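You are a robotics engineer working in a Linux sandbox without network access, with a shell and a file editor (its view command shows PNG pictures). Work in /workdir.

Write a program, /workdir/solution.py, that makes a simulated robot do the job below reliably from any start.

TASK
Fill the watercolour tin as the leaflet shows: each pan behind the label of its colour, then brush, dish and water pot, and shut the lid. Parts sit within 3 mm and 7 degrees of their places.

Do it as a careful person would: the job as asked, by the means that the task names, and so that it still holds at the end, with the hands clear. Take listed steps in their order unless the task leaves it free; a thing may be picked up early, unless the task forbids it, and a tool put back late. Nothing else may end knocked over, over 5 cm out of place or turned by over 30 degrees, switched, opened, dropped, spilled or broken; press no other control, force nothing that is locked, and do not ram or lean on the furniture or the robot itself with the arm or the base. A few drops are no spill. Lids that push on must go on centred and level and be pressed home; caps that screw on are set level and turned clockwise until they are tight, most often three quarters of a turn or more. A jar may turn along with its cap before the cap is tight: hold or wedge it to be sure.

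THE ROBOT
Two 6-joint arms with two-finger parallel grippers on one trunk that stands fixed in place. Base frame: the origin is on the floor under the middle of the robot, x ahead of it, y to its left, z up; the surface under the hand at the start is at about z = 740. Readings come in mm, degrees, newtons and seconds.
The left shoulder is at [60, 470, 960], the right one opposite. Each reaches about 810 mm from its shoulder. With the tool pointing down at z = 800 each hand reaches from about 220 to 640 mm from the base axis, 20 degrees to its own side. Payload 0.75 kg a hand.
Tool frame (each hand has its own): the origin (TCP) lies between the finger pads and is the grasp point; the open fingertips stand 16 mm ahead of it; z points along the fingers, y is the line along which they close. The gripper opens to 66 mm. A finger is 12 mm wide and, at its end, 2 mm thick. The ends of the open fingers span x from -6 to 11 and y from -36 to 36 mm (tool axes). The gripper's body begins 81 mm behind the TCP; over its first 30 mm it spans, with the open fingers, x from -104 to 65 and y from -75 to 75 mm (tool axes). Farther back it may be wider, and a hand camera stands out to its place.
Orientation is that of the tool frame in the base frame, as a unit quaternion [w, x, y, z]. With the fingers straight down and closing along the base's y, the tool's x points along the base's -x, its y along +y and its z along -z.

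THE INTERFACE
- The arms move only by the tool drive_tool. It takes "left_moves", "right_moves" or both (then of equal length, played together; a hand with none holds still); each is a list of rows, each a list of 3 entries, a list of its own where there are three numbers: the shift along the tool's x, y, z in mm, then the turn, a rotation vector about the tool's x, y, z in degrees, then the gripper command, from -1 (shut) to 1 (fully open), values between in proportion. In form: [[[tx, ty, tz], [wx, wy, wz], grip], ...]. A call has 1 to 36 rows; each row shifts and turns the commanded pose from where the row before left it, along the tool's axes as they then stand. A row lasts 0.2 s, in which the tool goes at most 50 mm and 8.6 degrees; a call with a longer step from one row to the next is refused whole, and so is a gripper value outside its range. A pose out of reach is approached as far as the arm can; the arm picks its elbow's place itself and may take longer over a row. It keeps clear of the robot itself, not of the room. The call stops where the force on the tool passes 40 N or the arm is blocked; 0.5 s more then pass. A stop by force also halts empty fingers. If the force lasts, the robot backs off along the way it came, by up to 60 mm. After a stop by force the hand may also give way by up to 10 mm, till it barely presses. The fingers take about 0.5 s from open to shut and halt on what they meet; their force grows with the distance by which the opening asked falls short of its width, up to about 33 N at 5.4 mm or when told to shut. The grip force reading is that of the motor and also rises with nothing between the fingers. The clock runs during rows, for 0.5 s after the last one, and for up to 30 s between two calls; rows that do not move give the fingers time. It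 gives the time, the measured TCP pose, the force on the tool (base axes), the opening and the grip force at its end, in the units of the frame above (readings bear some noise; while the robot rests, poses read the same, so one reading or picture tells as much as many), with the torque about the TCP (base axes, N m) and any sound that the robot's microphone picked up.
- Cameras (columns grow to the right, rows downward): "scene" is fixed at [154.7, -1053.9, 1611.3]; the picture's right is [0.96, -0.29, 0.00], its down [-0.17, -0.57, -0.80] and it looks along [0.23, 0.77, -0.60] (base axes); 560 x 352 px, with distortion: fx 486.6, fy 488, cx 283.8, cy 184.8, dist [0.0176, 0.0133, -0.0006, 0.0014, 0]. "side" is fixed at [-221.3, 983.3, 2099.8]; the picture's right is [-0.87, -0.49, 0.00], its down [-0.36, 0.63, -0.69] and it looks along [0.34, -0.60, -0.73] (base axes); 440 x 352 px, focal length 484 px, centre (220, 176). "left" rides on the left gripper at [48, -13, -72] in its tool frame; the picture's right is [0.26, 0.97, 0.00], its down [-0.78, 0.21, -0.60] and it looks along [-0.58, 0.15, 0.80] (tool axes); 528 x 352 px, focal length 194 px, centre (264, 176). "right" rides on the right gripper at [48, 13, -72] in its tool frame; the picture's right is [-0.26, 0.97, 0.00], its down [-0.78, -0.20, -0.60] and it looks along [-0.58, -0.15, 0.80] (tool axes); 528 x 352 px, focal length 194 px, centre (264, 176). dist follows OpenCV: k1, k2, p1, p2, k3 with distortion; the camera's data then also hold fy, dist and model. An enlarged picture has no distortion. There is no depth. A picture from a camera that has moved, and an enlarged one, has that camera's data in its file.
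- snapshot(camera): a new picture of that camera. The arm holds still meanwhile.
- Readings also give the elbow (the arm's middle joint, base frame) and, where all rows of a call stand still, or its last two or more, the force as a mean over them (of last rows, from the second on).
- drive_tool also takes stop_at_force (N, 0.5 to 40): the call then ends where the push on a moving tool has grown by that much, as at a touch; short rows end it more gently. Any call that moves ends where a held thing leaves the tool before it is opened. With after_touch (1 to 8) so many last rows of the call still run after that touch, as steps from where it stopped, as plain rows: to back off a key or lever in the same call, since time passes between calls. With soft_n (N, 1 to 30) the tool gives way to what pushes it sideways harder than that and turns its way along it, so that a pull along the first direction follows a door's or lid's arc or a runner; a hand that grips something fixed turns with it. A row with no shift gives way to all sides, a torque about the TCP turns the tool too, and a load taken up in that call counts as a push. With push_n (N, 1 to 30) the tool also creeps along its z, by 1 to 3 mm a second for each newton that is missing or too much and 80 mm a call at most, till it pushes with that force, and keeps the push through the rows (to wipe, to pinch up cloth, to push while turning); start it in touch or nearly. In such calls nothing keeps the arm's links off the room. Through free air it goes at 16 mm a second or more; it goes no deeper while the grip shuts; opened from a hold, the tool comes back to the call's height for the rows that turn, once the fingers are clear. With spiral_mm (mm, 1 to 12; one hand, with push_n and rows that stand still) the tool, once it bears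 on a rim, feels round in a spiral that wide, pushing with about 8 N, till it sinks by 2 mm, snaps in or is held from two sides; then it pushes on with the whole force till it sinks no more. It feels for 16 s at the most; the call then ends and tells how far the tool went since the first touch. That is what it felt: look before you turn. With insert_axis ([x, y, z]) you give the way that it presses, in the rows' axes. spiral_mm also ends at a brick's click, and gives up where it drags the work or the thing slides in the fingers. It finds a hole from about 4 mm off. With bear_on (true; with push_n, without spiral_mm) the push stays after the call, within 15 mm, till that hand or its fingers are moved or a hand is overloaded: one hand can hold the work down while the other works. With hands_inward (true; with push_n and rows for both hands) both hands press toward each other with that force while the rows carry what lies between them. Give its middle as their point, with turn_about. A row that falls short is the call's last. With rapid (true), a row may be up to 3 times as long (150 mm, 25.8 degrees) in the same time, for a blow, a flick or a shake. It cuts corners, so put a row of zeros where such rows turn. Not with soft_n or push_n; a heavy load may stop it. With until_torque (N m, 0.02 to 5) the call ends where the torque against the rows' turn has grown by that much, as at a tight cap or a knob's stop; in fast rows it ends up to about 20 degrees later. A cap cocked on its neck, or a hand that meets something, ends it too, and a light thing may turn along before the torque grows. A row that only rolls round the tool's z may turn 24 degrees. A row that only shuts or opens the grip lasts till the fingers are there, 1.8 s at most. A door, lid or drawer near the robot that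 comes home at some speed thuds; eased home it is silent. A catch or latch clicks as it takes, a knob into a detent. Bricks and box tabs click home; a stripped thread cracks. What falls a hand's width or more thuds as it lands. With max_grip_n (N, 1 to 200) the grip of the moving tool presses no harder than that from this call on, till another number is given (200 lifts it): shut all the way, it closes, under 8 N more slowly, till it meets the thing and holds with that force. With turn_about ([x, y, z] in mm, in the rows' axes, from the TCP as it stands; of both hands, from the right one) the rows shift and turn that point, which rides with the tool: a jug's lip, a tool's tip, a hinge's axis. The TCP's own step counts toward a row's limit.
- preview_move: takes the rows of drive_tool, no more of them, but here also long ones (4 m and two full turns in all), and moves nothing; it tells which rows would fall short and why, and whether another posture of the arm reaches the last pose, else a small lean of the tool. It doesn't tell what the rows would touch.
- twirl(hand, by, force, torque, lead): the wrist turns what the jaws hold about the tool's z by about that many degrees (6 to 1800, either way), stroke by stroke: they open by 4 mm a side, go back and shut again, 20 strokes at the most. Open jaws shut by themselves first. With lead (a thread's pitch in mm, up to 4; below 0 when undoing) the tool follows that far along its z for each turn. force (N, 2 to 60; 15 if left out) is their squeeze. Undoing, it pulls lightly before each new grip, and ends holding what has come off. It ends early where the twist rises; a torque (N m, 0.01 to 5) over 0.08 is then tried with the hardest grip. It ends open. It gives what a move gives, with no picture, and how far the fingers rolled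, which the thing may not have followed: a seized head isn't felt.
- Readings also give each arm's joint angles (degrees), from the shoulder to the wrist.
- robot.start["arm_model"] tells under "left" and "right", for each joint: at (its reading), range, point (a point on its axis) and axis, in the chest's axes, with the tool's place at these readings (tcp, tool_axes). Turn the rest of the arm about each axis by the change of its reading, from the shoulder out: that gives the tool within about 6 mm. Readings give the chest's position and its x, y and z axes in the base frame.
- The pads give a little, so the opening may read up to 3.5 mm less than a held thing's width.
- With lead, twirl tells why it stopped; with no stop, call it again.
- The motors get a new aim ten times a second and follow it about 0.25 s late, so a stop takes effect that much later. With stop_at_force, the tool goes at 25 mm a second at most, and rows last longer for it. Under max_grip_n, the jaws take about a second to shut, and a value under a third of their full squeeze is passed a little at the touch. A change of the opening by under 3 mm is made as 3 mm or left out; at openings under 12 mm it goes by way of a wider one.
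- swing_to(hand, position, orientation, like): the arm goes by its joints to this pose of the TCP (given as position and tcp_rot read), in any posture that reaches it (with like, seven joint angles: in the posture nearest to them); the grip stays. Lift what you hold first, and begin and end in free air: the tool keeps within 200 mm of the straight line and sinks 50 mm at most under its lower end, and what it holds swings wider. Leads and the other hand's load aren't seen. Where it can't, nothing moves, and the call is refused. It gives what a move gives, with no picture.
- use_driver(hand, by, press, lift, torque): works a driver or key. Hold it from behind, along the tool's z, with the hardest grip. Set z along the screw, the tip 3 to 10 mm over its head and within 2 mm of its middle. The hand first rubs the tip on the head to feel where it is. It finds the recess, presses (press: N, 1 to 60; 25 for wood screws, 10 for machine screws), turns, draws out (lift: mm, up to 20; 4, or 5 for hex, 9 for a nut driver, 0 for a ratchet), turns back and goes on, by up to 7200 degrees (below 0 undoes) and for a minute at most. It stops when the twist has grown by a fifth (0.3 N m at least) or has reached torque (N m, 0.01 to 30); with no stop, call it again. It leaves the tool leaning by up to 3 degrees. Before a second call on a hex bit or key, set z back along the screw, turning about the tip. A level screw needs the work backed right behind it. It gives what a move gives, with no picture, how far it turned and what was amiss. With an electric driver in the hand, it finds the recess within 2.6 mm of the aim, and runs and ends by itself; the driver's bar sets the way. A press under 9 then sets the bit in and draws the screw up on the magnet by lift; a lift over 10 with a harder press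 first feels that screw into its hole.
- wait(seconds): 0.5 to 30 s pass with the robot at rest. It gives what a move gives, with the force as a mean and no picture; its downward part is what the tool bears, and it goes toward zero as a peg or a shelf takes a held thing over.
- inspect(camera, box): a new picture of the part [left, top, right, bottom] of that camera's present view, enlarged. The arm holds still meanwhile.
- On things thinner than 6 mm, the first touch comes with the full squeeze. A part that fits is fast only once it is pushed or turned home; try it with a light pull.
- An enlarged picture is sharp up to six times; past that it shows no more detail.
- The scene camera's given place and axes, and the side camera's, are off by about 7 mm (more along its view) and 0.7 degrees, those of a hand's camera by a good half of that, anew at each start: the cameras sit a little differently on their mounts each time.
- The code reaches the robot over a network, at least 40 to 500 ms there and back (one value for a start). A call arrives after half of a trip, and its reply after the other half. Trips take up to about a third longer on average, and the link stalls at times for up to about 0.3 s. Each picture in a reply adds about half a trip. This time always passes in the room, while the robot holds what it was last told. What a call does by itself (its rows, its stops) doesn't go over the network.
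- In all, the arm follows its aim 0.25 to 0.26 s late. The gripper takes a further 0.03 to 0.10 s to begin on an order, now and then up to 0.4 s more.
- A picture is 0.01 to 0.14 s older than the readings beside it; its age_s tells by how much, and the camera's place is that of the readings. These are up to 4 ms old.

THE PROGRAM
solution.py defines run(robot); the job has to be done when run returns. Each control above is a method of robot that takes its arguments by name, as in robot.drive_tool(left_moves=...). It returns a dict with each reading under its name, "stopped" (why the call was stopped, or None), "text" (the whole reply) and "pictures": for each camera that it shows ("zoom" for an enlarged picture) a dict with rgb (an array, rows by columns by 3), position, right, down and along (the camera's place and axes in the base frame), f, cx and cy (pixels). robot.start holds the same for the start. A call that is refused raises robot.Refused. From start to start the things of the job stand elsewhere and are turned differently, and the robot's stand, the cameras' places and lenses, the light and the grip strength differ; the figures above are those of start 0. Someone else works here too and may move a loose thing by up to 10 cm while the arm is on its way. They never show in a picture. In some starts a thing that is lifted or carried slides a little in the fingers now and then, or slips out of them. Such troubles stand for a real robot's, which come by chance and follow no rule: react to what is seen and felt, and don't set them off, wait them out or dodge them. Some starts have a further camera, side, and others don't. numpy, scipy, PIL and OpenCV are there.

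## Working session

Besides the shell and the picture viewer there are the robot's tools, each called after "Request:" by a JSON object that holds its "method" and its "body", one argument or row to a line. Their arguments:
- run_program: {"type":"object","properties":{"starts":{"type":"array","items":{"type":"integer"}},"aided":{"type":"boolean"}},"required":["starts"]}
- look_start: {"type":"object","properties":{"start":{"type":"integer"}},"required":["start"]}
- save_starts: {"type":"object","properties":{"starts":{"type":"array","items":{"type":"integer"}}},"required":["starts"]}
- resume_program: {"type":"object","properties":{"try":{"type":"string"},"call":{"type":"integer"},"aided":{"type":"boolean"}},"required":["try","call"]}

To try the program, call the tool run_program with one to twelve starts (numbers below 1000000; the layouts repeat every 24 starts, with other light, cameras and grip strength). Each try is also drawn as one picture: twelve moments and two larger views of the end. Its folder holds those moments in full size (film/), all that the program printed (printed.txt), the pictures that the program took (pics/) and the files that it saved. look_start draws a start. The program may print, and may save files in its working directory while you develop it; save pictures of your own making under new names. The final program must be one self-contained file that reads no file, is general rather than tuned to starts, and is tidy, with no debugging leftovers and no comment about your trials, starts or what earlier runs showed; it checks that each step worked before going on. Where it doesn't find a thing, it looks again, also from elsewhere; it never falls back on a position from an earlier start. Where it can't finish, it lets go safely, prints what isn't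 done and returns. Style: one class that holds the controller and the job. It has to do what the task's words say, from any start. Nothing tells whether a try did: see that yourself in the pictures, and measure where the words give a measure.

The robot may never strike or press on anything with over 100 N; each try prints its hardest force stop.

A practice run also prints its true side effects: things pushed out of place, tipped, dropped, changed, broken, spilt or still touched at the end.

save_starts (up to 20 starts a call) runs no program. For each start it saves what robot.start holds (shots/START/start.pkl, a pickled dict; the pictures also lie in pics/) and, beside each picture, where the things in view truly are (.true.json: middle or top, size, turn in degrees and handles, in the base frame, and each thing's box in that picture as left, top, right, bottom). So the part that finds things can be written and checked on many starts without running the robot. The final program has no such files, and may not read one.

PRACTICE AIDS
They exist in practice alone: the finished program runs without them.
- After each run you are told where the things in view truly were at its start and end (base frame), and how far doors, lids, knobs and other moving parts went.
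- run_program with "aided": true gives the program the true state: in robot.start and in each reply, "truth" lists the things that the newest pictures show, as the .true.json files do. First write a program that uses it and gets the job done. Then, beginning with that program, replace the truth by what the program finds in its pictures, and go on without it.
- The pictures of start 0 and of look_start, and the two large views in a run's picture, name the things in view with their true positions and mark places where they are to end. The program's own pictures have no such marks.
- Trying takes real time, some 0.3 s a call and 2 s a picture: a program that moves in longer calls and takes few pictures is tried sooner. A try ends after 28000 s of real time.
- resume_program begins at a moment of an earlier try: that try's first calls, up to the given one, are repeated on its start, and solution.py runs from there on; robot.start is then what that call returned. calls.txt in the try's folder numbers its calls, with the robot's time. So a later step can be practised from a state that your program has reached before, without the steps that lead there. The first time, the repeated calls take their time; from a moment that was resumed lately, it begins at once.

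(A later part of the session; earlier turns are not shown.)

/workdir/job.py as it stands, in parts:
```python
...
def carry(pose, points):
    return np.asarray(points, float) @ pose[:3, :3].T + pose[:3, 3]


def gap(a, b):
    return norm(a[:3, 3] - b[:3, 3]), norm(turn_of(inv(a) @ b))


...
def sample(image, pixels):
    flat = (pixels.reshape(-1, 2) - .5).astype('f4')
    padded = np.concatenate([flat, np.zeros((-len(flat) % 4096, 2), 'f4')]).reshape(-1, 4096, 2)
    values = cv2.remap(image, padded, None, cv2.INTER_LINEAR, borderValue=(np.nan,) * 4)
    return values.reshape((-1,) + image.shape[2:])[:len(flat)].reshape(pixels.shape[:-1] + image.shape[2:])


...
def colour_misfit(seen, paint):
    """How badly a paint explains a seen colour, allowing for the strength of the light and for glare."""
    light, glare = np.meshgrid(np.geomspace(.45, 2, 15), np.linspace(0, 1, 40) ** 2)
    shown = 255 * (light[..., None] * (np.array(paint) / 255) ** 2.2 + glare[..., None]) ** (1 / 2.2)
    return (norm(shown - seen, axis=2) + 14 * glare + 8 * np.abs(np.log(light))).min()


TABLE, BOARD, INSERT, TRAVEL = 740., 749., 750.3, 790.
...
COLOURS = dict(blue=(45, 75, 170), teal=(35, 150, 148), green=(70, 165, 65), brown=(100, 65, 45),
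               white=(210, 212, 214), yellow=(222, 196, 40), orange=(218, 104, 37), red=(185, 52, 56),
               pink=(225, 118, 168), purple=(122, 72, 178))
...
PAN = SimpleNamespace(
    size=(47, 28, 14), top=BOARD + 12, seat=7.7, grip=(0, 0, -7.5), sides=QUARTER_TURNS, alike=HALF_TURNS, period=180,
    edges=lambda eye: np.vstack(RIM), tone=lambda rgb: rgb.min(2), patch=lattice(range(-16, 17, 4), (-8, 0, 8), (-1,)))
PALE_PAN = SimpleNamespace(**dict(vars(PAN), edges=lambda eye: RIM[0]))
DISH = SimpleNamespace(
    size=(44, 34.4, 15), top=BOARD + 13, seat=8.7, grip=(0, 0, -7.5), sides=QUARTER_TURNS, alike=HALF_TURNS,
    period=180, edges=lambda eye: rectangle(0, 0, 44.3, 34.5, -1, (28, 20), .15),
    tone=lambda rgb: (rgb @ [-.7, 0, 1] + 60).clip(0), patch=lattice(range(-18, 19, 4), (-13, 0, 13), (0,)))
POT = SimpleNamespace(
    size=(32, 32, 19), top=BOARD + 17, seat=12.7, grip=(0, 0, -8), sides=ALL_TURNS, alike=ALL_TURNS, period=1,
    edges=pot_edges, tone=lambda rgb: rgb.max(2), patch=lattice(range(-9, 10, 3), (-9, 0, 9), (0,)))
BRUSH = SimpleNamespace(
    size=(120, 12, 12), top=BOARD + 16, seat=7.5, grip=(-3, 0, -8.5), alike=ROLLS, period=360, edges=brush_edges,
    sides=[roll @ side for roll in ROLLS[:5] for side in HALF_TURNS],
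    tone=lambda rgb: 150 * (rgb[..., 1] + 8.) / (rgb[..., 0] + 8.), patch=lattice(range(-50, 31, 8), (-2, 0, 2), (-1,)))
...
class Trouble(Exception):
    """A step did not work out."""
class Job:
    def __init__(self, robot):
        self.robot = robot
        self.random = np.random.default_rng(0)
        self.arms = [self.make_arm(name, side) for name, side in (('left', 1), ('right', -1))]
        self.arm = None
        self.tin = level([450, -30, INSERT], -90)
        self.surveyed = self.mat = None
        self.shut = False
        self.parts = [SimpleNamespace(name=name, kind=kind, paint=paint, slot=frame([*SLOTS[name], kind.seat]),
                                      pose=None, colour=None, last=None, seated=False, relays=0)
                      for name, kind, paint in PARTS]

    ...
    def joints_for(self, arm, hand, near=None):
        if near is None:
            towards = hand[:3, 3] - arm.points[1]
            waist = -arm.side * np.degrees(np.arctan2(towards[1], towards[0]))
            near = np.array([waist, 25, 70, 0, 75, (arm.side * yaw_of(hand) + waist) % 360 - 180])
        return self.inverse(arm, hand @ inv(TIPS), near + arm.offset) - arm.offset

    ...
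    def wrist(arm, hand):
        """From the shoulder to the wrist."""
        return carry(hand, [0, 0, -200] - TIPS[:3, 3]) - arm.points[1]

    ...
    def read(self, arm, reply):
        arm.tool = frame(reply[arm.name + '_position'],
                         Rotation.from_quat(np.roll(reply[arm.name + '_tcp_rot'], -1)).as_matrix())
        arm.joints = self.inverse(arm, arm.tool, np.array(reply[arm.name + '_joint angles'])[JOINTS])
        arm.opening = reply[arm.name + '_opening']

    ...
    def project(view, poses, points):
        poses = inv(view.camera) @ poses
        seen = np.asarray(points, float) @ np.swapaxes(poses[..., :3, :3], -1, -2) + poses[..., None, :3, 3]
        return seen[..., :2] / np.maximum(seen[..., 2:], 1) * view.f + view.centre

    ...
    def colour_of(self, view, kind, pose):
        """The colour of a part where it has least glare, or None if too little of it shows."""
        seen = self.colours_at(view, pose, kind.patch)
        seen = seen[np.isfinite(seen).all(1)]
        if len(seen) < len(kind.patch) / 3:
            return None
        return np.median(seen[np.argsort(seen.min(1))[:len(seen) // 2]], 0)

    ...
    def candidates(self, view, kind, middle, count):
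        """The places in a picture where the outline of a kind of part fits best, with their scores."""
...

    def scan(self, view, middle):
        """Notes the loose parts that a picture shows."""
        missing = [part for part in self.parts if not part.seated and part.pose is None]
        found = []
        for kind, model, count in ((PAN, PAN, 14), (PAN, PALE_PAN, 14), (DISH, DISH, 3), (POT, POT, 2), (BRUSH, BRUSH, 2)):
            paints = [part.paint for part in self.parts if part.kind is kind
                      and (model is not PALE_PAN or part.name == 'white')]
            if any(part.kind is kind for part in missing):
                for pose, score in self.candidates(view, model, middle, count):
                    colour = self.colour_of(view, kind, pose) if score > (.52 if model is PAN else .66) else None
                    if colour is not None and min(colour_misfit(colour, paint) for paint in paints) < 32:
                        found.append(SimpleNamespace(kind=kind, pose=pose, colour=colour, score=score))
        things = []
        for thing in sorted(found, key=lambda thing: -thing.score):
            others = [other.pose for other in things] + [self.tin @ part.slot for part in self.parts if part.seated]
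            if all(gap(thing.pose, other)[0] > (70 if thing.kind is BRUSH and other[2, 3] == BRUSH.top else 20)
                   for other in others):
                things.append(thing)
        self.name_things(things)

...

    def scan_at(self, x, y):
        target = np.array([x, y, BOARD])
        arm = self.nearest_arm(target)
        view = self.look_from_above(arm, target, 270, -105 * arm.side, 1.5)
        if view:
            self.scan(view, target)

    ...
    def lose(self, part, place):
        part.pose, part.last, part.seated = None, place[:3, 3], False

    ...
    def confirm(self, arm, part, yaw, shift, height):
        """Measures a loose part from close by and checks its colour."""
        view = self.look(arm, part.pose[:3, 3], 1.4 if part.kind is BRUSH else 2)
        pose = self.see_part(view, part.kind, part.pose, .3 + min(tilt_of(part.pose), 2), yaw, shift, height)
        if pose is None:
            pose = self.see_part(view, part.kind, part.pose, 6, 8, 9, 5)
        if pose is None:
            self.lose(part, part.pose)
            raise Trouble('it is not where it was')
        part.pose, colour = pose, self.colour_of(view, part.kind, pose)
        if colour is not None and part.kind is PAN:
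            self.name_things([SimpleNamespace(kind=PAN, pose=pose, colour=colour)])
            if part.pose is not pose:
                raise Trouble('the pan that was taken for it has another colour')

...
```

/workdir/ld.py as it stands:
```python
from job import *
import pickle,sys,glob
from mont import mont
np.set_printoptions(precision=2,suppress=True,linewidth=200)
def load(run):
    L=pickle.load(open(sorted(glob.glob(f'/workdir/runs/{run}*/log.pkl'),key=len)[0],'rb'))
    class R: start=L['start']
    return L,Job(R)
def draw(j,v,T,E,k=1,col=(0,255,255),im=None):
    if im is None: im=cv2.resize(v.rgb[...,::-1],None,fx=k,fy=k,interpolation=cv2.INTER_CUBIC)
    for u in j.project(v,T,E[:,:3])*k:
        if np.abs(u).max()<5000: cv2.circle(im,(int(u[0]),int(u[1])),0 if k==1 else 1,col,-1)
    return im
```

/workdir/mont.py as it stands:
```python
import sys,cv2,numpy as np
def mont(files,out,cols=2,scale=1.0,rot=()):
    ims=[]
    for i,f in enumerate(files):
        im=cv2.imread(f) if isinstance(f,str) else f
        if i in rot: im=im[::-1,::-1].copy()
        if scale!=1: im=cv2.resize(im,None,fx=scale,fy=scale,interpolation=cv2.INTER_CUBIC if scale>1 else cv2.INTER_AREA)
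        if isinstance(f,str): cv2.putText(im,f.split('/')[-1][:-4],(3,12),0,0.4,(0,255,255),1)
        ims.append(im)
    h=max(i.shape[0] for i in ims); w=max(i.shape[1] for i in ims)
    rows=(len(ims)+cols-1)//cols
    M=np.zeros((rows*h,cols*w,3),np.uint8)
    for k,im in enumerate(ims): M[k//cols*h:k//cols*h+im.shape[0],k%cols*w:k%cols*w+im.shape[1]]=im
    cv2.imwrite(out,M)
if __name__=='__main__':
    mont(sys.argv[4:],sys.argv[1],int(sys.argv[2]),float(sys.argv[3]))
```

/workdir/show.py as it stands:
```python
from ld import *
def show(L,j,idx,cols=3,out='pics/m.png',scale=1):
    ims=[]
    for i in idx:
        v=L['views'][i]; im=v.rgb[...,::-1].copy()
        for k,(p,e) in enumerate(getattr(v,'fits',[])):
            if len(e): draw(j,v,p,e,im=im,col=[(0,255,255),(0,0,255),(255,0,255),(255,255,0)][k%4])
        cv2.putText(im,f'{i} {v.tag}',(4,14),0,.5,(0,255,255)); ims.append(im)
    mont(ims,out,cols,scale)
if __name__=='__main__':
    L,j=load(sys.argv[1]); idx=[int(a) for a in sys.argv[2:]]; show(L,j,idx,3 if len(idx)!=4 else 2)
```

```bash
cd /workdir; cat > det2.py <<'E'
from ld import *
import time
for s in (1,2,4,7,12,16):
    L=pickle.load(open(f'runs/018_start{s}/log.pkl','rb'))
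    class R: start=L['start']
    j=Job(R); TR=L['views'][-1].truth; t0=time.time(); o=[]
    for v in [v for v in L['views'] if v.tag=='survey'][::-1]:
        tv=[w for w in L['views'] if w.arm==v.arm and w.tag=='tin'][1]; j.tin=v.tin
        v.white=np.nanmedian(sample(tv.rgb.astype('f4'),j.project(tv,v.tin,np.array([[x,y,0] for x in range(-120,121,20) for y in (20,30)]))),0)
        d=v.camera[:3,:3]@[0,-.5,1]; mid=v.camera[:3,3]+d*(760-v.camera[2,3])/d[2]
        for kn,kind,cnt,paint in (('white',PALE_PAN,14,COLOURS['white']),('pot',POT,2,(70,73,77)),('brush',BRUSH,2,(135,52,60)),('dish',DISH,3,(130,170,205))):
            for P,sc in j.candidates(v,kind,mid,cnt):
                c=j.colour_of(v,kind,P)
                if c is None or sc<.6 or colour_misfit(c,paint)>32: continue
                n=min(TR,key=lambda n:norm(P[:2,3]-TR[n]['centre'][:2])+1000*(n in('tin','lid','board'))); dd=norm(P[:2,3]-TR[n]['centre'][:2])
                o.append(f"{kn}:{n if dd<20 else carry(inv(v.tin),P[:3,3])[:2].astype(int)}:{sc:.2f}/{colour_misfit(c,paint):.0f}")
    print(s,'  '.join(sorted(o)))
E
python det2.py
```

```text
1 brush:brush:0.76/3  brush:brush:0.89/3  dish:dish:0.98/7  dish:teal:0.73/29  pot:[112  51]:0.79/9  pot:[113  58]:0.81/6  pot:pot:0.85/9  pot:pot:0.91/8  white:[ 76 -47]:0.68/10  white:[ 77 -42]:0.63/9  white:[-115   63]:0.64/4  white:[-116   -5]:0.68/6  white:[-116  -43]:0.81/4  white:[116 -44]:0.71/2  white:[123 -29]:0.67/4  white:white:0.95/12
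2 brush:brush:0.88/5  brush:brush:0.89/2  dish:[-111  -22]:0.77/16  dish:dish:0.96/18  pot:[115  47]:0.70/8  pot:[115  56]:0.81/4  pot:pot:0.93/5  pot:pot:0.94/4  white:[ 76 -50]:0.65/9  white:[-109   73]:0.62/4  white:[-111    9]:0.65/4  white:[-112    5]:0.70/7  white:[-112  -27]:0.89/2  white:[-112  -32]:0.81/5  white:[117 -46]:0.70/4  white:[240 276]:0.61/8  white:[285 232]:0.62/8  white:brown:0.72/9  white:white:0.96/3  white:white:0.96/8
4 brush:brush:0.85/4  brush:brush:0.88/8  dish:[-114  -36]:0.68/12  dish:[-120  -45]:0.66/25  dish:dish:0.94/9  dish:dish:0.96/7  pot:[107  56]:0.72/8  pot:pot:0.83/17  pot:pot:0.93/8  white:[-111   60]:0.60/3  white:[-114   -4]:0.66/2  white:[-114  -41]:0.81/2  white:[-116   -8]:0.75/4  white:[-116  -46]:0.71/5  white:[-87 -41]:0.62/4  white:[112 -47]:0.67/5  white:[117  57]:0.62/4  white:white:0.92/11  white:white:0.95/4
7 brush:brush:0.87/5  dish:[-120  -32]:0.68/15  dish:dish:0.97/7  dish:dish:0.97/8  dish:teal:0.71/30  pot:[110  53]:0.82/11  pot:pot:0.90/3  pot:pot:0.90/4  white:[-116    1]:0.67/6  white:[-116  -34]:0.88/3  white:[-116  -45]:0.88/4  white:[-74 -49]:0.72/19  white:[-75 -32]:0.68/15  white:[113 -49]:0.74/4  white:[119 -35]:0.69/4  white:white:0.96/10  white:white:0.97/4
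12 brush:brush:0.90/6  dish:dish:0.96/14  dish:dish:0.98/7  pot:[105  60]:0.77/4  pot:pot:0.84/4  pot:pot:0.95/1  white:[-113  -56]:0.92/4  white:[-114   -6]:0.86/4  white:[-115  -50]:0.73/4  white:[-63 -55]:0.65/3  white:[-74 -53]:0.63/12  white:[109  10]:0.62/6  white:[116 -31]:0.65/6  white:[122 -34]:0.65/5  white:white:0.96/10  white:white:0.97/4
16 brush:brush:0.85/4  brush:brush:0.91/4  dish:[-113  -30]:0.83/17  dish:[-118  -37]:0.68/24  dish:dish:0.80/7  dish:dish:0.98/5  pot:[112  43]:0.85/6  pot:pot:0.78/9  pot:pot:0.93/3  white:[-111   66]:0.70/3  white:[-112    1]:0.65/5  white:[-113  -35]:0.93/2  white:[-114   -2]:0.66/6  white:[-114  -40]:0.83/4  white:[112 -56]:0.90/5  white:[114 -51]:0.67/4  white:brown:0.64/16  white:white:0.93/3  white:white:0.94/5
```

```bash
cd /workdir; python - <<'E'
s=open('job.py').read()
a=s.index("    def scan(self, view, middle):"); b=s.index("    def scan_at(")
s=s[:a]+'''    def over_tin(self, place, margin=0):
        x, y, _ = carry(inv(self.tin), place)
        return abs(x) < 135 + margin and -83 - margin < y < 200

    def may_lie_at(self, part, pose):
        """Empty wells look much like parts, so the tin is searched only for a part that was lost over it."""
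        return not self.over_tin(pose[:3, 3]) or (
            part.pose is None and part.last is not None and self.over_tin(part.last, 50)
            and all(gap(pose, ghost)[0] > 20 for ghost in part.ghosts))

    def scan(self, view, middle):
        """Notes the loose parts that a picture shows."""
        loose = [part for part in self.parts if not part.seated]
        found = []
        for model, kind, count, least in ((PAN, PAN, 14, .45), (PALE_PAN, PAN, 20, .72), (DISH, DISH, 5, .72),
                                          (POT, POT, 4, .68), (BRUSH, BRUSH, 2, .62)):
            owners = [part for part in loose if part.kind is kind and (model is not PALE_PAN or part.name == 'white')]
            if any(part.pose is None or kind is PAN for part in owners):
                for pose, score in self.candidates(view, model, middle, count):
                    colour = self.colour_of(view, kind, pose) if score > least else None
                    if colour is not None and any(colour_misfit(colour, part.paint) < 28 and self.may_lie_at(part, pose)
                                                  for part in owners):
                        found.append(SimpleNamespace(kind=kind, pose=pose, colour=colour, doubt=20 * (1 - score)))
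        things = []
        for thing in sorted(found, key=lambda thing: thing.doubt):
            others = [other.pose for other in things] + [self.tin @ part.slot for part in self.parts if part.seated]
            if all(norm((thing.pose - other)[:2, 3]) > 16 for other in others):
                things.append(thing)
        self.name_things(things)

    def name_things(self, things):
        """Gives each loose part the thing, newly seen or known, that has its colour."""
        loose, things = [part for part in self.parts if not part.seated], list(things)
        for part in loose:
            if part.pose is not None:
                same = [thing for thing in things if thing.kind is part.kind and gap(thing.pose, part.pose)[0] < 22]
                for thing in same:
                    thing.colour = min(thing.colour, part.colour, key=np.min)
                if not same:
                    things.append(SimpleNamespace(kind=part.kind, pose=part.pose, colour=part.colour, doubt=8))
        costs = np.full((len(loose), len(things) + len(loose)), 38.)
        for (i, part), (k, thing) in product(enumerate(loose), enumerate(things)):
            costs[i, k] = colour_misfit(thing.colour, part.paint) + thing.doubt + 99 * (thing.kind is not part.kind)
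        for part, k in zip(loose, linear_sum_assignment(costs)[1]):
            part.pose, part.colour = (things[k].pose, things[k].colour) if k < len(things) else (None, None)

'''+s[b:]
s=s.replace("SimpleNamespace(kind=PAN, pose=pose, colour=colour)","SimpleNamespace(kind=PAN, pose=pose, colour=colour, doubt=0)")
s=s.replace("last=None, seated=False, relays=0)","last=None, ghosts=[], seated=False, relays=0)")
s=s.replace('''        if pose is None:
            self.lose(part, part.pose)
            raise Trouble('it is not where it was')''','''        if pose is None or self.over_tin(pose[:3, 3]) and pose[2, 3] < INSERT + part.kind.seat - 4:
            part.ghosts.append(part.pose)
            self.lose(part, part.pose)
            raise Trouble('it is not where it was')''')
open('job.py','w').write(s)
E
python det.py
```

```text
1 blue:6,-2/5 teal:4,-2/7 green:5,-1/20 brown:5,-2/6 white:5,-2/12 yellow:4,-2/5 orange:5,-2/5 red:NONE pink:5,1/8 purple:5,0/6 brush:2,-2/3 dish:4,-1/7 pot:4,0/8 11s
2 blue:5,2/3 teal:7,2/7 green:NONE brown:4,-1/3 white:6,-1/3 yellow:7,2/8 orange:8,-1/2 red:9,2/6 pink:7,2/5 purple:6,-2/5 brush:6,-2/5 dish:5,-1/18 pot:5,0/4 11s
4 blue:1,-1/5 teal:1,1/8 green:9,0/18 brown:1,1/5 white:2,1/4 yellow:2,1/5 orange:2,1/5 red:2,1/8 pink:2,1/5 purple:8,0/8 brush:6,-1/8 dish:9,0/7 pot:7,0/17 9s
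7 blue:5,2/5 teal:4,1/4 green:2,1/3 brown:6,1/5 white:6,1/4 yellow:6,1/5 orange:5,1/6 red:5,1/3 pink:8,1/3 purple:2,-1/3 brush:3,-0/5 dish:2,1/8 pot:2,0/4 9s
12 blue:2,1/5 teal:3,0/10 green:7,-2/5 brown:2,0/2 white:3,0/4 yellow:2,0/4 orange:2,0/2 red:3,0/4 pink:2,0/4 purple:6,-1/6 brush:6,-2/6 dish:8,-1/14 pot:7,0/4 10s
16 blue:10,2/4 teal:8,0/6 green:2,1/19 brown:10,0/5 white:9,0/3 yellow:11,0/6 orange:13,0/3 red:10,0/5 pink:11,0/7 purple:1,-1/6 brush:1,0/4 dish:1,-2/7 pot:1,0/9 10s
```

Request:
{"method": "run_program", "body": {
  "starts": [9],
  "aided": true
}}

```text
start 9: the program ran to its end; ended at 2860 s after 1334 calls; force stops 0; side effects: travel pot is still touched; picture: runs/019_start9/film.png
truly, at the start (base frame, mm): watercolour tin middle [416.0, -57.0, 747.0], turned -94.0 degrees; teal refill pan middle [371.0, 243.0, 756.0], turned -80.0 degrees; red refill pan middle [387.0, 160.0, 756.0], turned -80.0 degrees; white refill pan middle [432.0, 254.0, 756.0], turned -80.0 degrees; yellow refill pan middle [443.0, 187.0, 756.0], turned 122.0 degrees; brown refill pan middle [493.0, 265.0, 756.0], turned -80.0 degrees; pink refill pan middle [509.0, 183.0, 756.0], turned -80.0 degrees; blue refill pan middle [554.0, 276.0, 756.0], turned -80.0 degrees; orange refill pan middle [569.0, 194.0, 756.0], turned -80.0 degrees; green refill pan middle [379.0, -289.0, 756.0], turned -86.0 degrees; purple refill pan middle [385.0, -373.0, 756.0], turned -86.0 degrees; travel brush middle [567.0, -313.0, 760.0], turned 5.0 degrees; small blue dish middle [461.0, -263.0, 756.0], turned -57.0 degrees; little water pot middle [485.0, -367.0, 758.0], turned 144.0 degrees; pan board middle [470.0, 218.0, 744.0], turned -80.0 degrees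; watercolour tin lid middle [561.0, -66.0, 802.0], turned to 135.0 degrees (shut 0.0, open 135.0)
truly, at the end (base frame, mm): watercolour tin middle [425.0, -64.0, 747.0], turned -94.0 degrees; teal refill pan middle [426.0, -13.0, 751.0], turned -94.0 degrees; red refill pan middle [378.0, -61.0, 751.0], turned -94.0 degrees; white refill pan middle [432.0, 254.0, 756.0], turned -80.0 degrees; yellow refill pan middle [385.0, 41.0, 751.0], turned 86.0 degrees; brown refill pan middle [493.0, 265.0, 756.0], turned -80.0 degrees; pink refill pan middle [374.0, -111.0, 751.0], turned -95.0 degrees; blue refill pan middle [430.0, 38.0, 751.0], turned -94.0 degrees; orange refill pan middle [382.0, -9.0, 751.0], turned -94.0 degrees; green refill pan middle [423.0, -63.0, 751.0], turned -94.0 degrees; purple refill pan middle [371.0, -161.0, 751.0], turned -95.0 degrees; travel brush middle [466.0, -12.0, 758.0], turned -17.0 degrees; small blue dish middle [461.0, -263.0, 756.0], turned -57.0 degrees; little water pot middle [335.0, -447.0, 960.0], turned 145.0 degrees; folded yellow t-shirt middle [431.0, 511.0, 792.0], turned -90.0 degrees; folded yellow t-shirt middle [437.0, 505.0, 771.0], turned -89.0 degrees
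truly, parts that move: watercolour tin lid turns from 0 (shut) to 135 (open) degrees: 135 at the start, 135 to 135 on the way, 135 at the end
brown: no hand can take it
brown: no hand can take it
brown: no hand can take it
brown: no hand can take it
brown: no hand can take it
brown: no hand can take it
brown: no hand can take it
brown: no hand can take it
white: no hand can take it
white: no hand can take it
white: no hand can take it
white: no hand can take it
white: no hand can take it
white: no hand can take it
white: no hand can take it
white: no hand can take it
orange: it does not go into its slot
orange: it does not go into its slot
orange: it does not go into its slot
brush: it could not be brought to its place
brush: it could not be brought to its place
brush: it could not be brought to its place
brush: it could not be brought to its place
brush: it could not be brought to its place
brush: it could not be brought to its place
brush: it could not be brought to its place
brush: it could not be brought to its place
dish: it could not be brought to its place
dish: it could not be brought to its place
dish: it could not be brought to its place
dish: it could not be brought to its place
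dish: it could not be brought to its place
dish: it could not be brought to its place
dish: it could not be brought to its place
dish: it could not be brought to its place
pot: the right arm was stopped: stopped in row 5 (right hand): the held thing left the tool; the commanded pose is now the measured one
pot: it could not be brought to its place
pot: it could not be brought to its place
pot: it could not be brought to its place
pot: it could not be brought to its place
pot: it could not be brought to its place
pot: it could not be brought to its place
pot: it could not be brought to its place
not seated: ['brown', 'white', 'brush', 'dish', 'pot'] shut False real 1678s cpu 262s
```

```bash
cd /workdir; wc -l runs/019_start9/trace.txt; grep -v "ease" runs/019_start9/trace.txt | head -95 | cut -c1-230
```

```text
1211 runs/019_start9/trace.txt
[6 v1 8s] eye right 84 [ 44.9  11.2 -93.7]
[8 v2 12s]   tin survey_tin OK 620 0.96 0.99 [ 16.9 -43.    3. ] [-1.2  3.1 -6.2] z752.6 tilt3.3
[10 v3 17s]   tin calibrate OK 588 0.97 0.97 [-2.2  1.7 -0.9] [-0.3 -0.1 -0. ] z749.6 tilt0.3
[12 v4 20s]   tin calibrate OK 436 0.95 0.95 [ 1.1 -2.1 -1.3] [-0.7  0.4 -0. ] z748.9 tilt0.8
[14 v5 24s]   tin calibrate OK 412 0.96 0.94 [-0.5 -0.6 -0.3] [-0.2  0.1  0.1] z750.0 tilt0.2
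[14 v5 24s] offsets [ 0.9  0.3  0.1 -2.7  1.2 -1.9] [203.81 191.12 193.14]
[16 v6 28s] scan green:373,-290,93/20 purple:379,-375,93/4 brush:558,-315,-87/4 dish:456,-264,123/10 pot:479,-369,0/2
[18 v7 35s] scan green:373,-290,93/20 purple:379,-374,93/3 brush:558,-315,-87/4 dish:456,-264,123/10 pot:479,-369,0/2
[22 v9 46s] eye left 84 [ 45.2 -14.8 -84.1]
[24 v10 50s]   tin survey_tin OK 618 0.95 0.98 [-16.4   1.   -3.9] [-1.5  1.6  1.2] z748.2 tilt2.2
[26 v11 55s]   tin calibrate OK 574 0.98 0.98 [-0.1  1.4  0.4] [-0.  -0.2  0.1] z750.5 tilt0.2
[28 v12 58s]   tin calibrate OK 404 0.96 0.95 [-1.9 -0.3  0.2] [-0.1 -0.3  0.1] z750.3 tilt0.3
[30 v13 62s]   tin calibrate OK 476 0.97 0.96 [ 0.2  0.2 -0.3] [-0.2  0.  -0.1] z750.1 tilt0.2
[30 v13 62s] offsets [ 0.2  0.   0.  -0.6 -2.1 -0.7] [221.85 198.59 197.5 ]
[32 v14 66s] scan blue:563,277,102/4 teal:378,242,102/7 green:373,-290,93/20 brown:501,265,99/2 white:440,254,102/3 yellow:451,186,123/8 orange:579,193,102/2 red:394,159,102/6 pink:517,182,102/6 purple:379,-374,93/3 brush:558,-315
[34 v15 71s] scan blue:562,276,102/7 teal:378,241,99/4 green:373,-290,93/20 brown:501,264,102/2 white:439,253,102/3 yellow:450,185,123/8 orange:578,192,102/8 red:394,159,102/6 pink:516,181,102/7 purple:379,-374,93/3 brush:558,-315
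[34 v15 71s] INSTALL blue
[34 v15 71s]  plan 0 4.6 ('left', 0, 0) True 0.0s
[36 v16 76s]   part confirm OK 123 0.96 0.4 [0.5 0.3 2. ] [-0.   0.  -1.2] z763.0
[38 v17 80s]   part confirm OK 128 1.0 0.4 [0.4 0.2 0.1] [-0.  0. -0.] z763.0
[42 v18 87s]   part see_hold OK 108 0.98 0.3 [ 0.  -0.9  0.1] [-0.   0.7  0.5] z789.7
[44 v19 91s]   part see_hold OK 82 0.73 0.19 [-0.1 -0.   0. ] [ 0.1  0.5 -0.3] z802.0
[44 v19 91s]   tin see_both OK 177 0.95 0.86 [0.4 1.  0.6] [ 0.  -0.2 -0. ] z750.5 tilt0.2
[47 v20 96s]   part see_hold OK 91 0.8 0.2 [ 0.4 -0.  -0.6] [-0.2 -4.3  0.3] z774.5
[47 v20 96s]   tin see_both OK 87 0.78 0.82 [ 0.  -0.3 -0.3] [-0.1  0.2 -0. ] z750.5 tilt0.1
[55 v21 115s]  HOME blue [0.8 0.6 0.1] [ -0.1   0.7 179.9] TRUE [421.0, 43.0, 751.0] tilt 0 off [ 0.7 -0.3] dyaw 0.0 tin [416.0, -58.0] -94.0
[55 v21 115s] INSTALL teal
[55 v21 115s]  plan 0 21.9 ('left', 15, 0) True 0.0s
[57 v22 119s]   part confirm OK 128 1.0 0.4 [ 2.8 -0.9  2. ] [-0.   0.   1.9] z763.0
[59 v23 122s]   part confirm OK 128 1.0 0.4 [0.2 0.2 0.4] [-0.  0.  0.] z763.4
[63 v24 130s]   part see_hold OK 104 1.0 0.28 [-0.3  0.1 -0.4] [-0.2  0.2 -0.2] z794.5
[65 v25 134s]   part see_hold OK 76 0.75 0.19 [1.3 0.2 0.4] [ 0.3  1.4 -0.7] z804.5
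[65 v25 134s]   tin see_both OK 211 0.95 0.92 [-1.2 -0.2 -0.5] [-0.3  0.3  0.2] z750.4 tilt0.1
[68 v26 139s]   part see_hold OK 72 0.75 0.19 [-0.9  0.6  0. ] [-2.7 -1.7  2.8] z773.7
[68 v26 139s]   tin see_both OK 182 0.85 0.88 [ 0.3 -0.4  0.2] [-0.1 -0.1 -0.2] z750.5 tilt0.1
[74 v27 154s]   part see_hold OK 92 0.83 0.2 [-0.2 -0.7 -0.2] [ 2.6  0.2 -2.4] z774.3
[74 v27 154s]   tin see_both OK 202 0.93 0.89 [0.2 0.5 0.1] [ 0.1 -0.1  0.1] z750.4 tilt0.2
[80 v28 170s]   part see_hold OK 90 0.83 0.21 [-0.1 -0.  -0.1] [0.1 0.  0.1] z773.2
[80 v28 170s]   tin see_both OK 198 0.92 0.88 [ 0.1 -0.4  0.1] [ 0.  -0.1  0.2] z750.5 tilt0.2
[86 v29 186s]   part see_hold OK 90 0.83 0.21 [-0.1 -0.  -0.1] [ 0.1  0.1 -0. ] z771.8
[86 v29 186s]   tin see_both OK 196 0.89 0.88 [-1.1 -0.6 -0.1] [-0.1  0.2  0. ] z750.6 tilt0.1
[94 v30 204s]  HOME teal [ 0.5  0.4 -0.2] [   0.8    0.1 -179.9] TRUE [417.0, -6.0, 751.0] tilt 0 off [0.9 1.2] dyaw 0.0 tin [415.0, -56.0] -93.0
[94 v30 204s] INSTALL green
[94 v30 204s]  plan 0 2.0 ('right', 0, 180) True 0.0s
[97 v31 213s]   part confirm OK 128 1.0 0.4 [-2.1  0.1  1.2] [ 0. -0.  1.] z762.2
[99 v32 217s]   part confirm OK 128 1.0 0.4 [ 0.2 -0.   0.1] [ 0.  -0.4  0. ] z762.3
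[103 v33 224s]   part see_hold OK 123 0.96 0.38 [-0.1  0.1 -0.2] [ 0.9 -0.1  0.1] z791.8
[105 v34 228s]   part see_hold OK 110 0.86 0.34 [-0.2  0.1  0. ] [-0.  -0.2  0.1] z799.3
[105 v34 228s]   tin see_both OK 175 0.98 0.9 [  2.6 -13.5  -0.7] [-0.4  0.6 -0.5] z750.4 tilt0.3
[108 v35 233s]   part see_hold OK 125 0.98 0.34 [ 0.1 -0.  -0.2] [-0.  -0.  -0.1] z773.3
[108 v35 233s]   tin see_both OK 100 0.7 0.89 [0.8 0.2 7. ] [ 4.9  1.4 -0.6] z755.5 tilt5.0
[110 v36 236s]   part see_hold OK 126 0.98 0.35 [ 0.  0. -0.] [0. 0. 0.] z776.2
[110 v36 236s]   tin see_both OK 95 0.71 0.89 [ 0.4 -0.1  0.1] [-0.1  0.7 -0.3] z755.4 tilt5.2
[118 v37 254s]  HOME green [-0.4 -0.5 -0.4] [  -0.3    1.  -180. ] TRUE [413.0, -56.0, 751.0] tilt 0 off [ 0.1 -0.2] dyaw 0.0 tin [415.0, -56.0] -93.0
[118 v37 254s] INSTALL brown
[118 v37 254s]  plan 0 200 None False 0.1s
[118 v37 254s]  plan 0 200 None False 0.1s
[118 v37 254s] TROUBLE no hand can take it 65.7
[120 v37 258s] INSTALL brown
[123 v38 267s] scan brown:501,265,102/5 white:439,253,99/3 yellow:450,185,120/8 orange:578,193,102/8 red:394,159,102/6 pink:517,181,102/7 purple:379,-374,93/3 brush:558,-315,-87/4 dish:456,-264,123/10 pot:479,-369,0/2
[123 v38 267s]  plan 0 200 None False 0.1s
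[123 v38 267s]  plan 0 200 None False 0.1s
[123 v38 267s] TROUBLE no hand can take it 65.7
[125 v38 272s] INSTALL brown
[127 v39 274s] scan brown:501,265,102/5 white:439,253,102/3 yellow:450,185,120/8 orange:578,193,102/8 red:394,159,102/6 pink:517,181,102/7 purple:379,-374,93/3 brush:558,-315,-87/4 dish:456,-264,123/10 pot:479,-369,0/2
[127 v39 274s]  plan 0 200 None False 0.1s
[127 v39 274s]  plan 0 200 None False 0.0s
[127 v39 274s] TROUBLE no hand can take it 65.7
[129 v39 280s] INSTALL brown
[131 v40 282s] scan brown:501,265,102/7 white:439,253,102/3 yellow:450,185,120/8 orange:578,193,99/8 red:394,159,102/6 pink:517,181,102/7 purple:379,-374,93/3 brush:558,-315,-87/4 dish:456,-264,123/10 pot:479,-369,0/2
[131 v40 282s]  plan 0 200 None False 0.1s
[131 v40 282s]  plan 0 200 None False 0.1s
[131 v40 282s] TROUBLE no hand can take it 65.7
[133 v40 287s] INSTALL brown
[135 v41 289s] scan brown:501,265,102/6 white:439,253,102/3 yellow:450,185,123/8 orange:578,193,102/8 red:394,159,102/6 pink:516,181,102/7 purple:379,-374,93/3 brush:558,-315,-87/4 dish:456,-264,123/10 pot:479,-369,0/2
[135 v41 289s]  plan 0 200 None False 0.1s
[135 v41 289s]  plan 0 200 None False 0.1s
[135 v41 289s] TROUBLE no hand can take it 65.7
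[137 v41 294s] INSTALL brown
[139 v42 296s] scan brown:501,265,102/5 white:439,253,102/3 yellow:450,185,123/8 orange:578,193,102/8 red:394,159,102/6 pink:517,181,102/4 purple:379,-374,93/3 brush:558,-315,-87/4 dish:456,-264,123/10 pot:479,-369,0/2
[139 v42 296s]  plan 0 200 None False 0.1s
[139 v42 296s]  plan 0 200 None False 0.1s
[139 v42 296s] TROUBLE no hand can take it 65.7
[141 v42 301s] INSTALL brown
[143 v43 303s] scan brown:501,264,102/6 white:440,253,102/3 yellow:451,185,123/8 orange:579,192,102/8 red:394,159,102/6 pink:517,181,102/4 purple:379,-374,93/3 brush:558,-315,-87/4 dish:456,-264,123/10 pot:479,-369,0/2
[143 v43 303s]  plan 0 200 None False 0.1s
[143 v43 303s]  plan 0 200 None False 0.1s
[143 v43 303s] TROUBLE no hand can take it 65.7
[145 v43 309s] INSTALL brown
[147 v44 311s] scan brown:501,265,102/7 white:440,253,99/3 yellow:450,185,120/8 orange:579,192,102/8 red:394,159,102/6 pink:517,181,102/5 purple:379,-374,93/3 brush:558,-315,-87/4 dish:456,-264,123/10 pot:479,-369,0/2
[147 v44 311s]  plan 0 200 None False 0.1s
[147 v44 311s]  plan 0 200 None False 0.1s
[147 v44 311s] TROUBLE no hand can take it 65.7
[149 v44 316s] INSTALL white
[149 v44 316s]  plan 0 200 None False 0.1s
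```

```bash
cd /workdir; sed -n '/INSTALL blue/,/INSTALL green/p' runs/019_start9/trace.txt | grep -v "part \|tin " | cut -c1-120; sed -n '/INSTALL yellow/,/INSTALL brush/p' runs/019_start9/trace.txt | grep -v "ease\|confirm" | cut -c1-140 | awk 'NR<40 || /HOME|INSTALL|plan/'
```

```text
[34 v15 71s] INSTALL blue
[34 v15 71s]  plan 0 4.6 ('left', 0, 0) True 0.0s
[37 v16 80s]   ease fetch z770.5 [-2.2  0.8 -1.9]
[39 v17 84s]   ease fetch z755.5 [0.6 0.6 1.7]
[46 v19 96s]   ease insert z769.7 [-0.6 -0.1 -0.4]
[48 v20 100s]   ease insert z762.2 [-1.7  1.1 -3.2]
[49 v20 103s]   ease insert z769.2 [-0.1 -0.7 -1.6]
[50 v20 106s]   ease insert z762.2 [-0.9 -0.  -0.5]
[51 v20 109s]   ease insert z752.4 [-0.1 -0.3  3.4]
[55 v21 115s] INSTALL teal
[55 v21 115s]  plan 0 21.9 ('left', 15, 0) True 0.0s
[58 v22 122s]   ease fetch z771.8 [-0.6  0.3  0.6]
[60 v23 126s]   ease fetch z757.2 [-0.4 -0.1 -0. ]
[67 v25 139s]   ease insert z769.1 [-2.2  0.7 -1.7]
[69 v26 143s]   ease insert z761.1 [-0.4 -1.1 -0.7]
[70 v26 146s]   ease insert z768.1 [-1.   2.2 -5.6]
[71 v26 148s]   ease insert z761.1 [0.1 0.2 0.3]
[72 v26 151s]   ease insert z751.3 [ 2.9 -1.8  7. ]
[73 v26 154s]   ease insert z769.1 [ 1.   0.8 -1. ]
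[75 v27 158s]   ease insert z761.3 [-0.5  1.5 -2.9]
[76 v27 161s]   ease insert z768.3 [-2.   2.2 -2.4]
[77 v27 164s]   ease insert z761.3 [-0.4  0.5  0.4]
[78 v27 167s]   ease insert z751.5 [ 0.6 -0.8  4.1]
[79 v27 170s]   ease insert z769.3 [-0.7  0.3 -2.2]
[81 v28 174s]   ease insert z761.5 [-0.4 -1.4  2.8]
[82 v28 177s]   ease insert z768.5 [-1.1  1.5 -2.8]
[83 v28 180s]   ease insert z761.5 [-0.   0.1  1.2]
[84 v28 183s]   ease insert z751.7 [ 0.3 -0.   3.7]
[85 v28 186s]   ease insert z769.5 [-0.8  1.6 -3.7]
[87 v29 189s]   ease insert z761.6 [-0.6  1.2 -1. ]
[88 v29 192s]   ease insert z768.6 [ 0.1 -1.5  2.3]
[89 v29 195s]   ease insert z761.6 [ 0.2 -0.1  1.4]
[90 v29 198s]   ease insert z751.8 [ 0.1 -0.6  1.4]
[94 v30 204s] INSTALL green
[179 v51 371s] INSTALL yellow
[179 v51 371s]  plan 0 4.0 ('left', 0, 0) True 0.0s
[187 v54 385s]   part see_hold OK 108 1.0 0.3 [ 0.1 -0.7 -0.2] [0.2 0.3 0.2] z794.5
[189 v55 388s]   part see_hold OK 96 0.86 0.26 [ 0.1 -0.2 -1.1] [-1.8 -3.4  0.9] z791.7
[189 v55 388s]   tin see_both OK 96 0.95 0.86 [-3.9 12.4  0.7] [ 0.2 -0.2  0.3] z750.2 tilt0.2
[192 v56 393s]   part see_hold OK 104 0.93 0.28 [ 0.  0. -0.] [-0.  -0.  -0.1] z773.8
[192 v56 393s]   tin see_both OK 94 0.9 0.84 [-0.6  0.1 -0.4] [-0.1  0.2 -0.1] z750.1 tilt0.0
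[200 v57 412s]  HOME yellow [ 0.5 -0.3 -0.5] [ -0.6   0.1 179.1] TRUE [375.0, 47.0, 751.0] tilt 0 off [1.  1.5] dyaw -1.0 tin [415.0, -56.0]
[200 v57 412s] INSTALL orange
[200 v57 412s]  plan 0 11.8 ('left', 8, 0) True 0.0s
[208 v60 426s]   part see_hold OK 109 0.98 0.28 [-0.1 -0.3 -0. ] [0.  0.3 0. ] z794.1
[210 v61 431s]   part see_hold OK 80 0.7 0.21 [ 0.4 -0.2 -0.8] [-1.4 -4.   0.9] z807.5
[210 v61 431s]   tin see_both OK 202 0.95 0.9 [ 0.3 -0.2 -0. ] [ 0. -0. -0.] z750.6 tilt0.1
[213 v62 436s]   part see_hold OK 82 0.82 0.24 [1.  0.6 1.3] [-1.2 -1.2  0.7] z775.7
[213 v62 436s]   tin see_both OK 167 0.9 0.87 [-0.8  0.   0.1] [-0.1  0.2  0.2] z751.0 tilt0.2
[219 v63 451s]   part see_hold OK 82 0.82 0.25 [1.4 0.6 1.9] [-0.7 -2.6  0.5] z775.0
[219 v63 451s]   tin see_both OK 165 0.93 0.87 [ 0.4 -0.3 -0.2] [-0.1  0.  -0. ] z750.8 tilt0.3
[227 v64 472s]   part see_hold OK 96 0.98 0.28 [-0.2  0.2  1. ] [ 1.1  3.6 -1. ] z779.5
[227 v64 472s]   tin see_both OK 155 0.93 0.88 [-0.1  0.7 -0.3] [ 0.1  0.1 -0.1] z750.7 tilt0.3
[235 v65 493s]   part see_hold OK 82 0.84 0.25 [0.5 0.2 0.8] [-0.   0.3  0.1] z777.3
[235 v65 493s]   tin see_both OK 164 0.9 0.88 [0.5 0.6 0.2] [-0.1 -0.1 -0. ] z750.8 tilt0.3
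[241 v66 508s]   part see_hold OK 90 0.92 0.26 [2.1 1.  2.9] [-0.9 -0.5  1.2] z780.4
[241 v66 508s]   tin see_both OK 163 0.89 0.88 [0.6 0.4 0.1] [ 0.1 -0.  -0.2] z750.8 tilt0.2
[249 v67 529s]   part see_hold OK 79 0.81 0.24 [-2.1 -0.9 -2.2] [ 0.1 -3.7 -1.2] z773.8
[249 v67 529s]   tin see_both OK 151 0.9 0.88 [-0.4  0.  -0.1] [-0.1  0.2 -0. ] z751.0 tilt0.3
[251 v67 536s] TROUBLE it does not go into its slot 27.0
[253 v67 539s] INSTALL orange
[255 v68 541s]   part see_hold OK 76 0.78 0.22 [ 0.1 -0.1  0. ] [0.1 1.4 0. ] z795.0
[255 v68 541s]   tin see_both OK 178 0.93 0.9 [ 0.4  0.6 -0. ] [ 0.1 -0.1  0. ] z750.8 tilt0.2
[258 v69 546s]   part see_hold OK 83 0.86 0.25 [0.  0.1 0.1] [ 0. -0. -0.] z774.2
[258 v69 546s]   tin see_both OK 158 0.89 0.88 [ 0.3  0.3 -0.1] [-0.  0.  0.] z750.8 tilt0.2
[266 v70 567s]   part see_hold OK 87 0.9 0.26 [1.6 0.7 2.1] [-0.3 -3.3  0.4] z778.3
[266 v70 567s]   tin see_both OK 158 0.88 0.88 [-0.   0.   0.3] [ 0. -0.  0.] z751.0 tilt0.2
[274 v71 588s]   part see_hold OK 92 0.95 0.26 [-3.1 -1.3 -3.2] [ 0.3  3.3 -0.8] z772.9
[274 v71 588s]   tin see_both OK 149 0.87 0.87 [1.  2.3 0.2] [-0.   0.1 -0.4] z751.3 tilt0.3
[278 v72 597s]   part see_hold OK 89 0.92 0.26 [2.1 0.8 2.7] [-0.2  0.1  1. ] z777.7
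[278 v72 597s]   tin see_both OK 162 0.88 0.88 [-0.2 -0.1 -0.3] [-0.   0.  -0.1] z751.0 tilt0.3
[284 v73 613s]   part see_hold OK 82 0.85 0.25 [0.9 0.6 1.5] [-1.6 -4.9  0.3] z776.6
[284 v73 613s]   tin see_both OK 157 0.87 0.87 [ 0.4  0.5 -0. ] [ 0.1 -0.1  0.2] z750.7 tilt0.1
[296 v74 643s] INSTALL orange
[337 v81 742s] INSTALL orange
[348 v84 763s]  HOME orange [ 0.2 -0.5 -0.3] [ -0.7   0.  179.9] TRUE [381.0, -8.0, 751.0] tilt 0 off [-1.   0.1] dyaw -1.0 tin [424.0, -63.
[348 v84 763s] INSTALL red
[348 v84 763s]  plan 0 27.3 ('left', 20, 0) True 0.1s
[369 v90 804s]  HOME red [0.4 0.  0.1] [ -0.   -0.3 179.9] TRUE [378.0, -60.0, 751.0] tilt 0 off [0.2 0.7] dyaw 0.0 tin [424.0, -63.0] -94.0
[369 v90 804s] INSTALL pink
[369 v90 804s]  plan 0 92.9 ('left', 40, 0) True 0.0s
[371 v91 808s]  plan 0 91.9 ('left', 40, 0) True 0.0s
[390 v97 847s]  NOT HOME pink [-3.6 -0.2 -0.2] [ -1.3   0.3 179.7] TRUE [374.0, -110.0, 751.0] tilt 0 off [-0.5 -0.8] dyaw -1.0 tin [425.0, 
[390 v97 847s] INSTALL pink
[390 v97 847s]  plan 0 1.5 ('right', 0, 180) True 0.0s
[414 v104 897s]  HOME pink [ 0.5 -0.2 -0.3] [  0.3  -0.1 179.7] TRUE [374.0, -111.0, 751.0] tilt 0 off [ 0.5 -0.7] dyaw -1.0 tin [425.0, -63
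[414 v104 897s] INSTALL purple
[414 v104 897s]  plan 0 5.1 ('right', 0, 180) True 0.0s
[449 v112 974s]  HOME purple [-0.2  0.1 -0.7] [  0.8   0.3 179.3] TRUE [371.0, -161.0, 751.0] tilt 0 off [-1.3 -0.3] dyaw -1.0 tin [425.0, -
[449 v112 974s] INSTALL brush
```

```bash
cd /workdir; python show.py 019 10 19 20 26 35 37
```

```text
(no output)
```

View /workdir/pics/m.png

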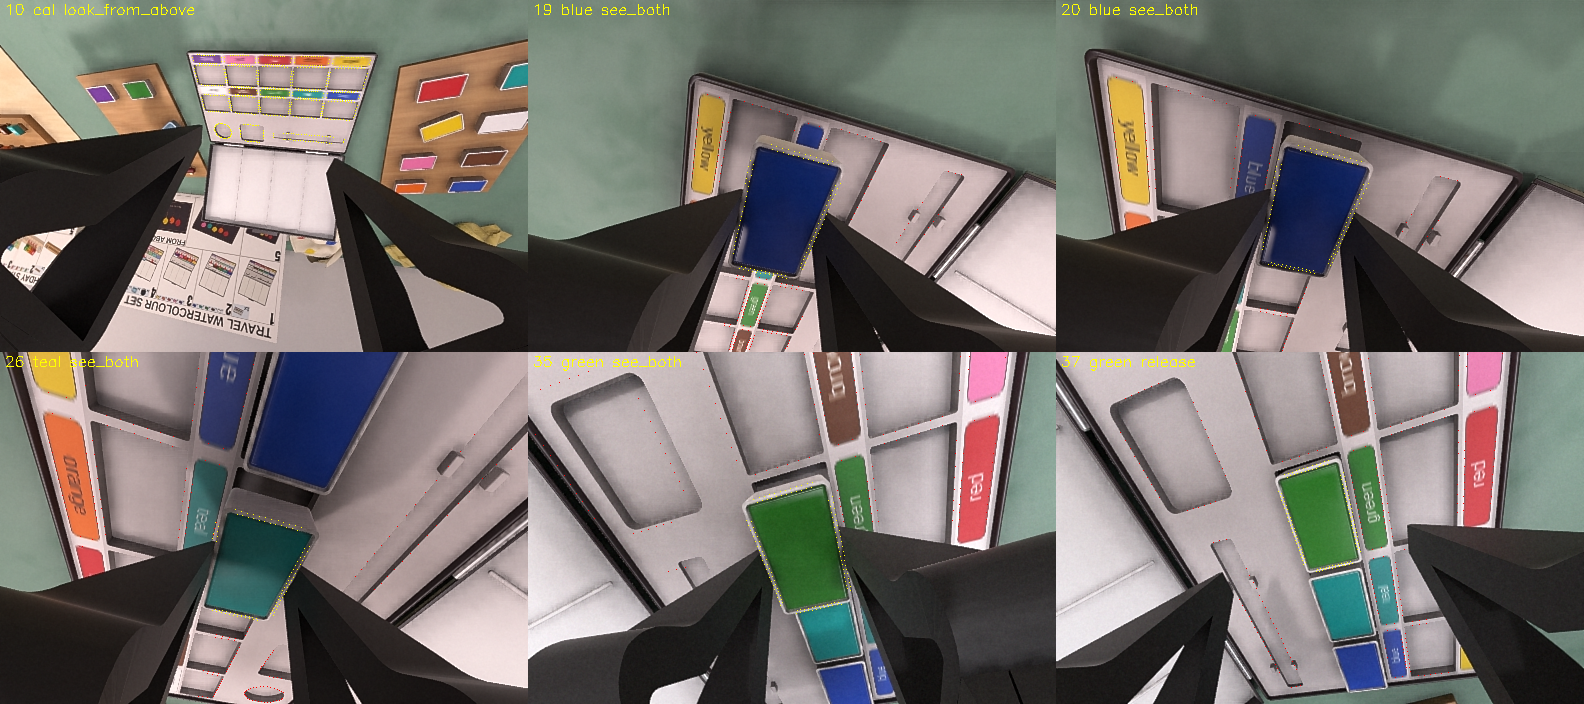

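```bash
cd /workdir; cat > lagan.py <<'E'
from ld import *
import matplotlib; matplotlib.use('Agg'); import matplotlib.pyplot as plt
L,j=load(sys.argv[1])
fig,ax=plt.subplots(2,6,figsize=(20,8))
for r,arm in enumerate(L['arms']):
    rows=[];prev=np.array([[.1, 1., .85, .12, .2, .2], [-.1, -.3, -.15, -.12, -.2, -.2]])
    for n,q0,q1,g,e,lag,who in L['moves']:
        if n!=arm.name: continue
        w=j.joints_for(arm,g,q0); way=np.clip((w-q0)/.04,-1,1)
        wr=j.wrist(arm,g); b,f=prev+np.outer([.0029,.0013],[0,norm(wr[:2]),0,0,0,0]); cmd=w-(b+f)/2-way*(f-b)/2
        if g[2,3]>(760 if who=='insert' else 750): rows.append(np.r_[w-q0,q1-cmd,q1-w,g[2,3],norm(wr)])
        prev=lag
    R=np.array(rows); print(arm.name,len(R),np.median(np.abs(R[:,12:18]),0))
    for k in range(6):
        ax[r,k].scatter(R[:,k].clip(-3,3),R[:,6+k],c=R[:,19],s=8); ax[r,k].grid(); ax[r,k].set_title(f'{arm.name} j{k} (reached - command) vs step')
plt.tight_layout(); plt.savefig('pics/m.png',dpi=80)
E
python lagan.py 019
```

```text
Traceback (most recent call last):
  File "/workdir/lagan.py", line 2, in <module>
    import matplotlib; matplotlib.use('Agg'); import matplotlib.pyplot as plt
    ^^^^^^^^^^^^^^^^^
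ModuleNotFoundError: No module named 'matplotlib'
```

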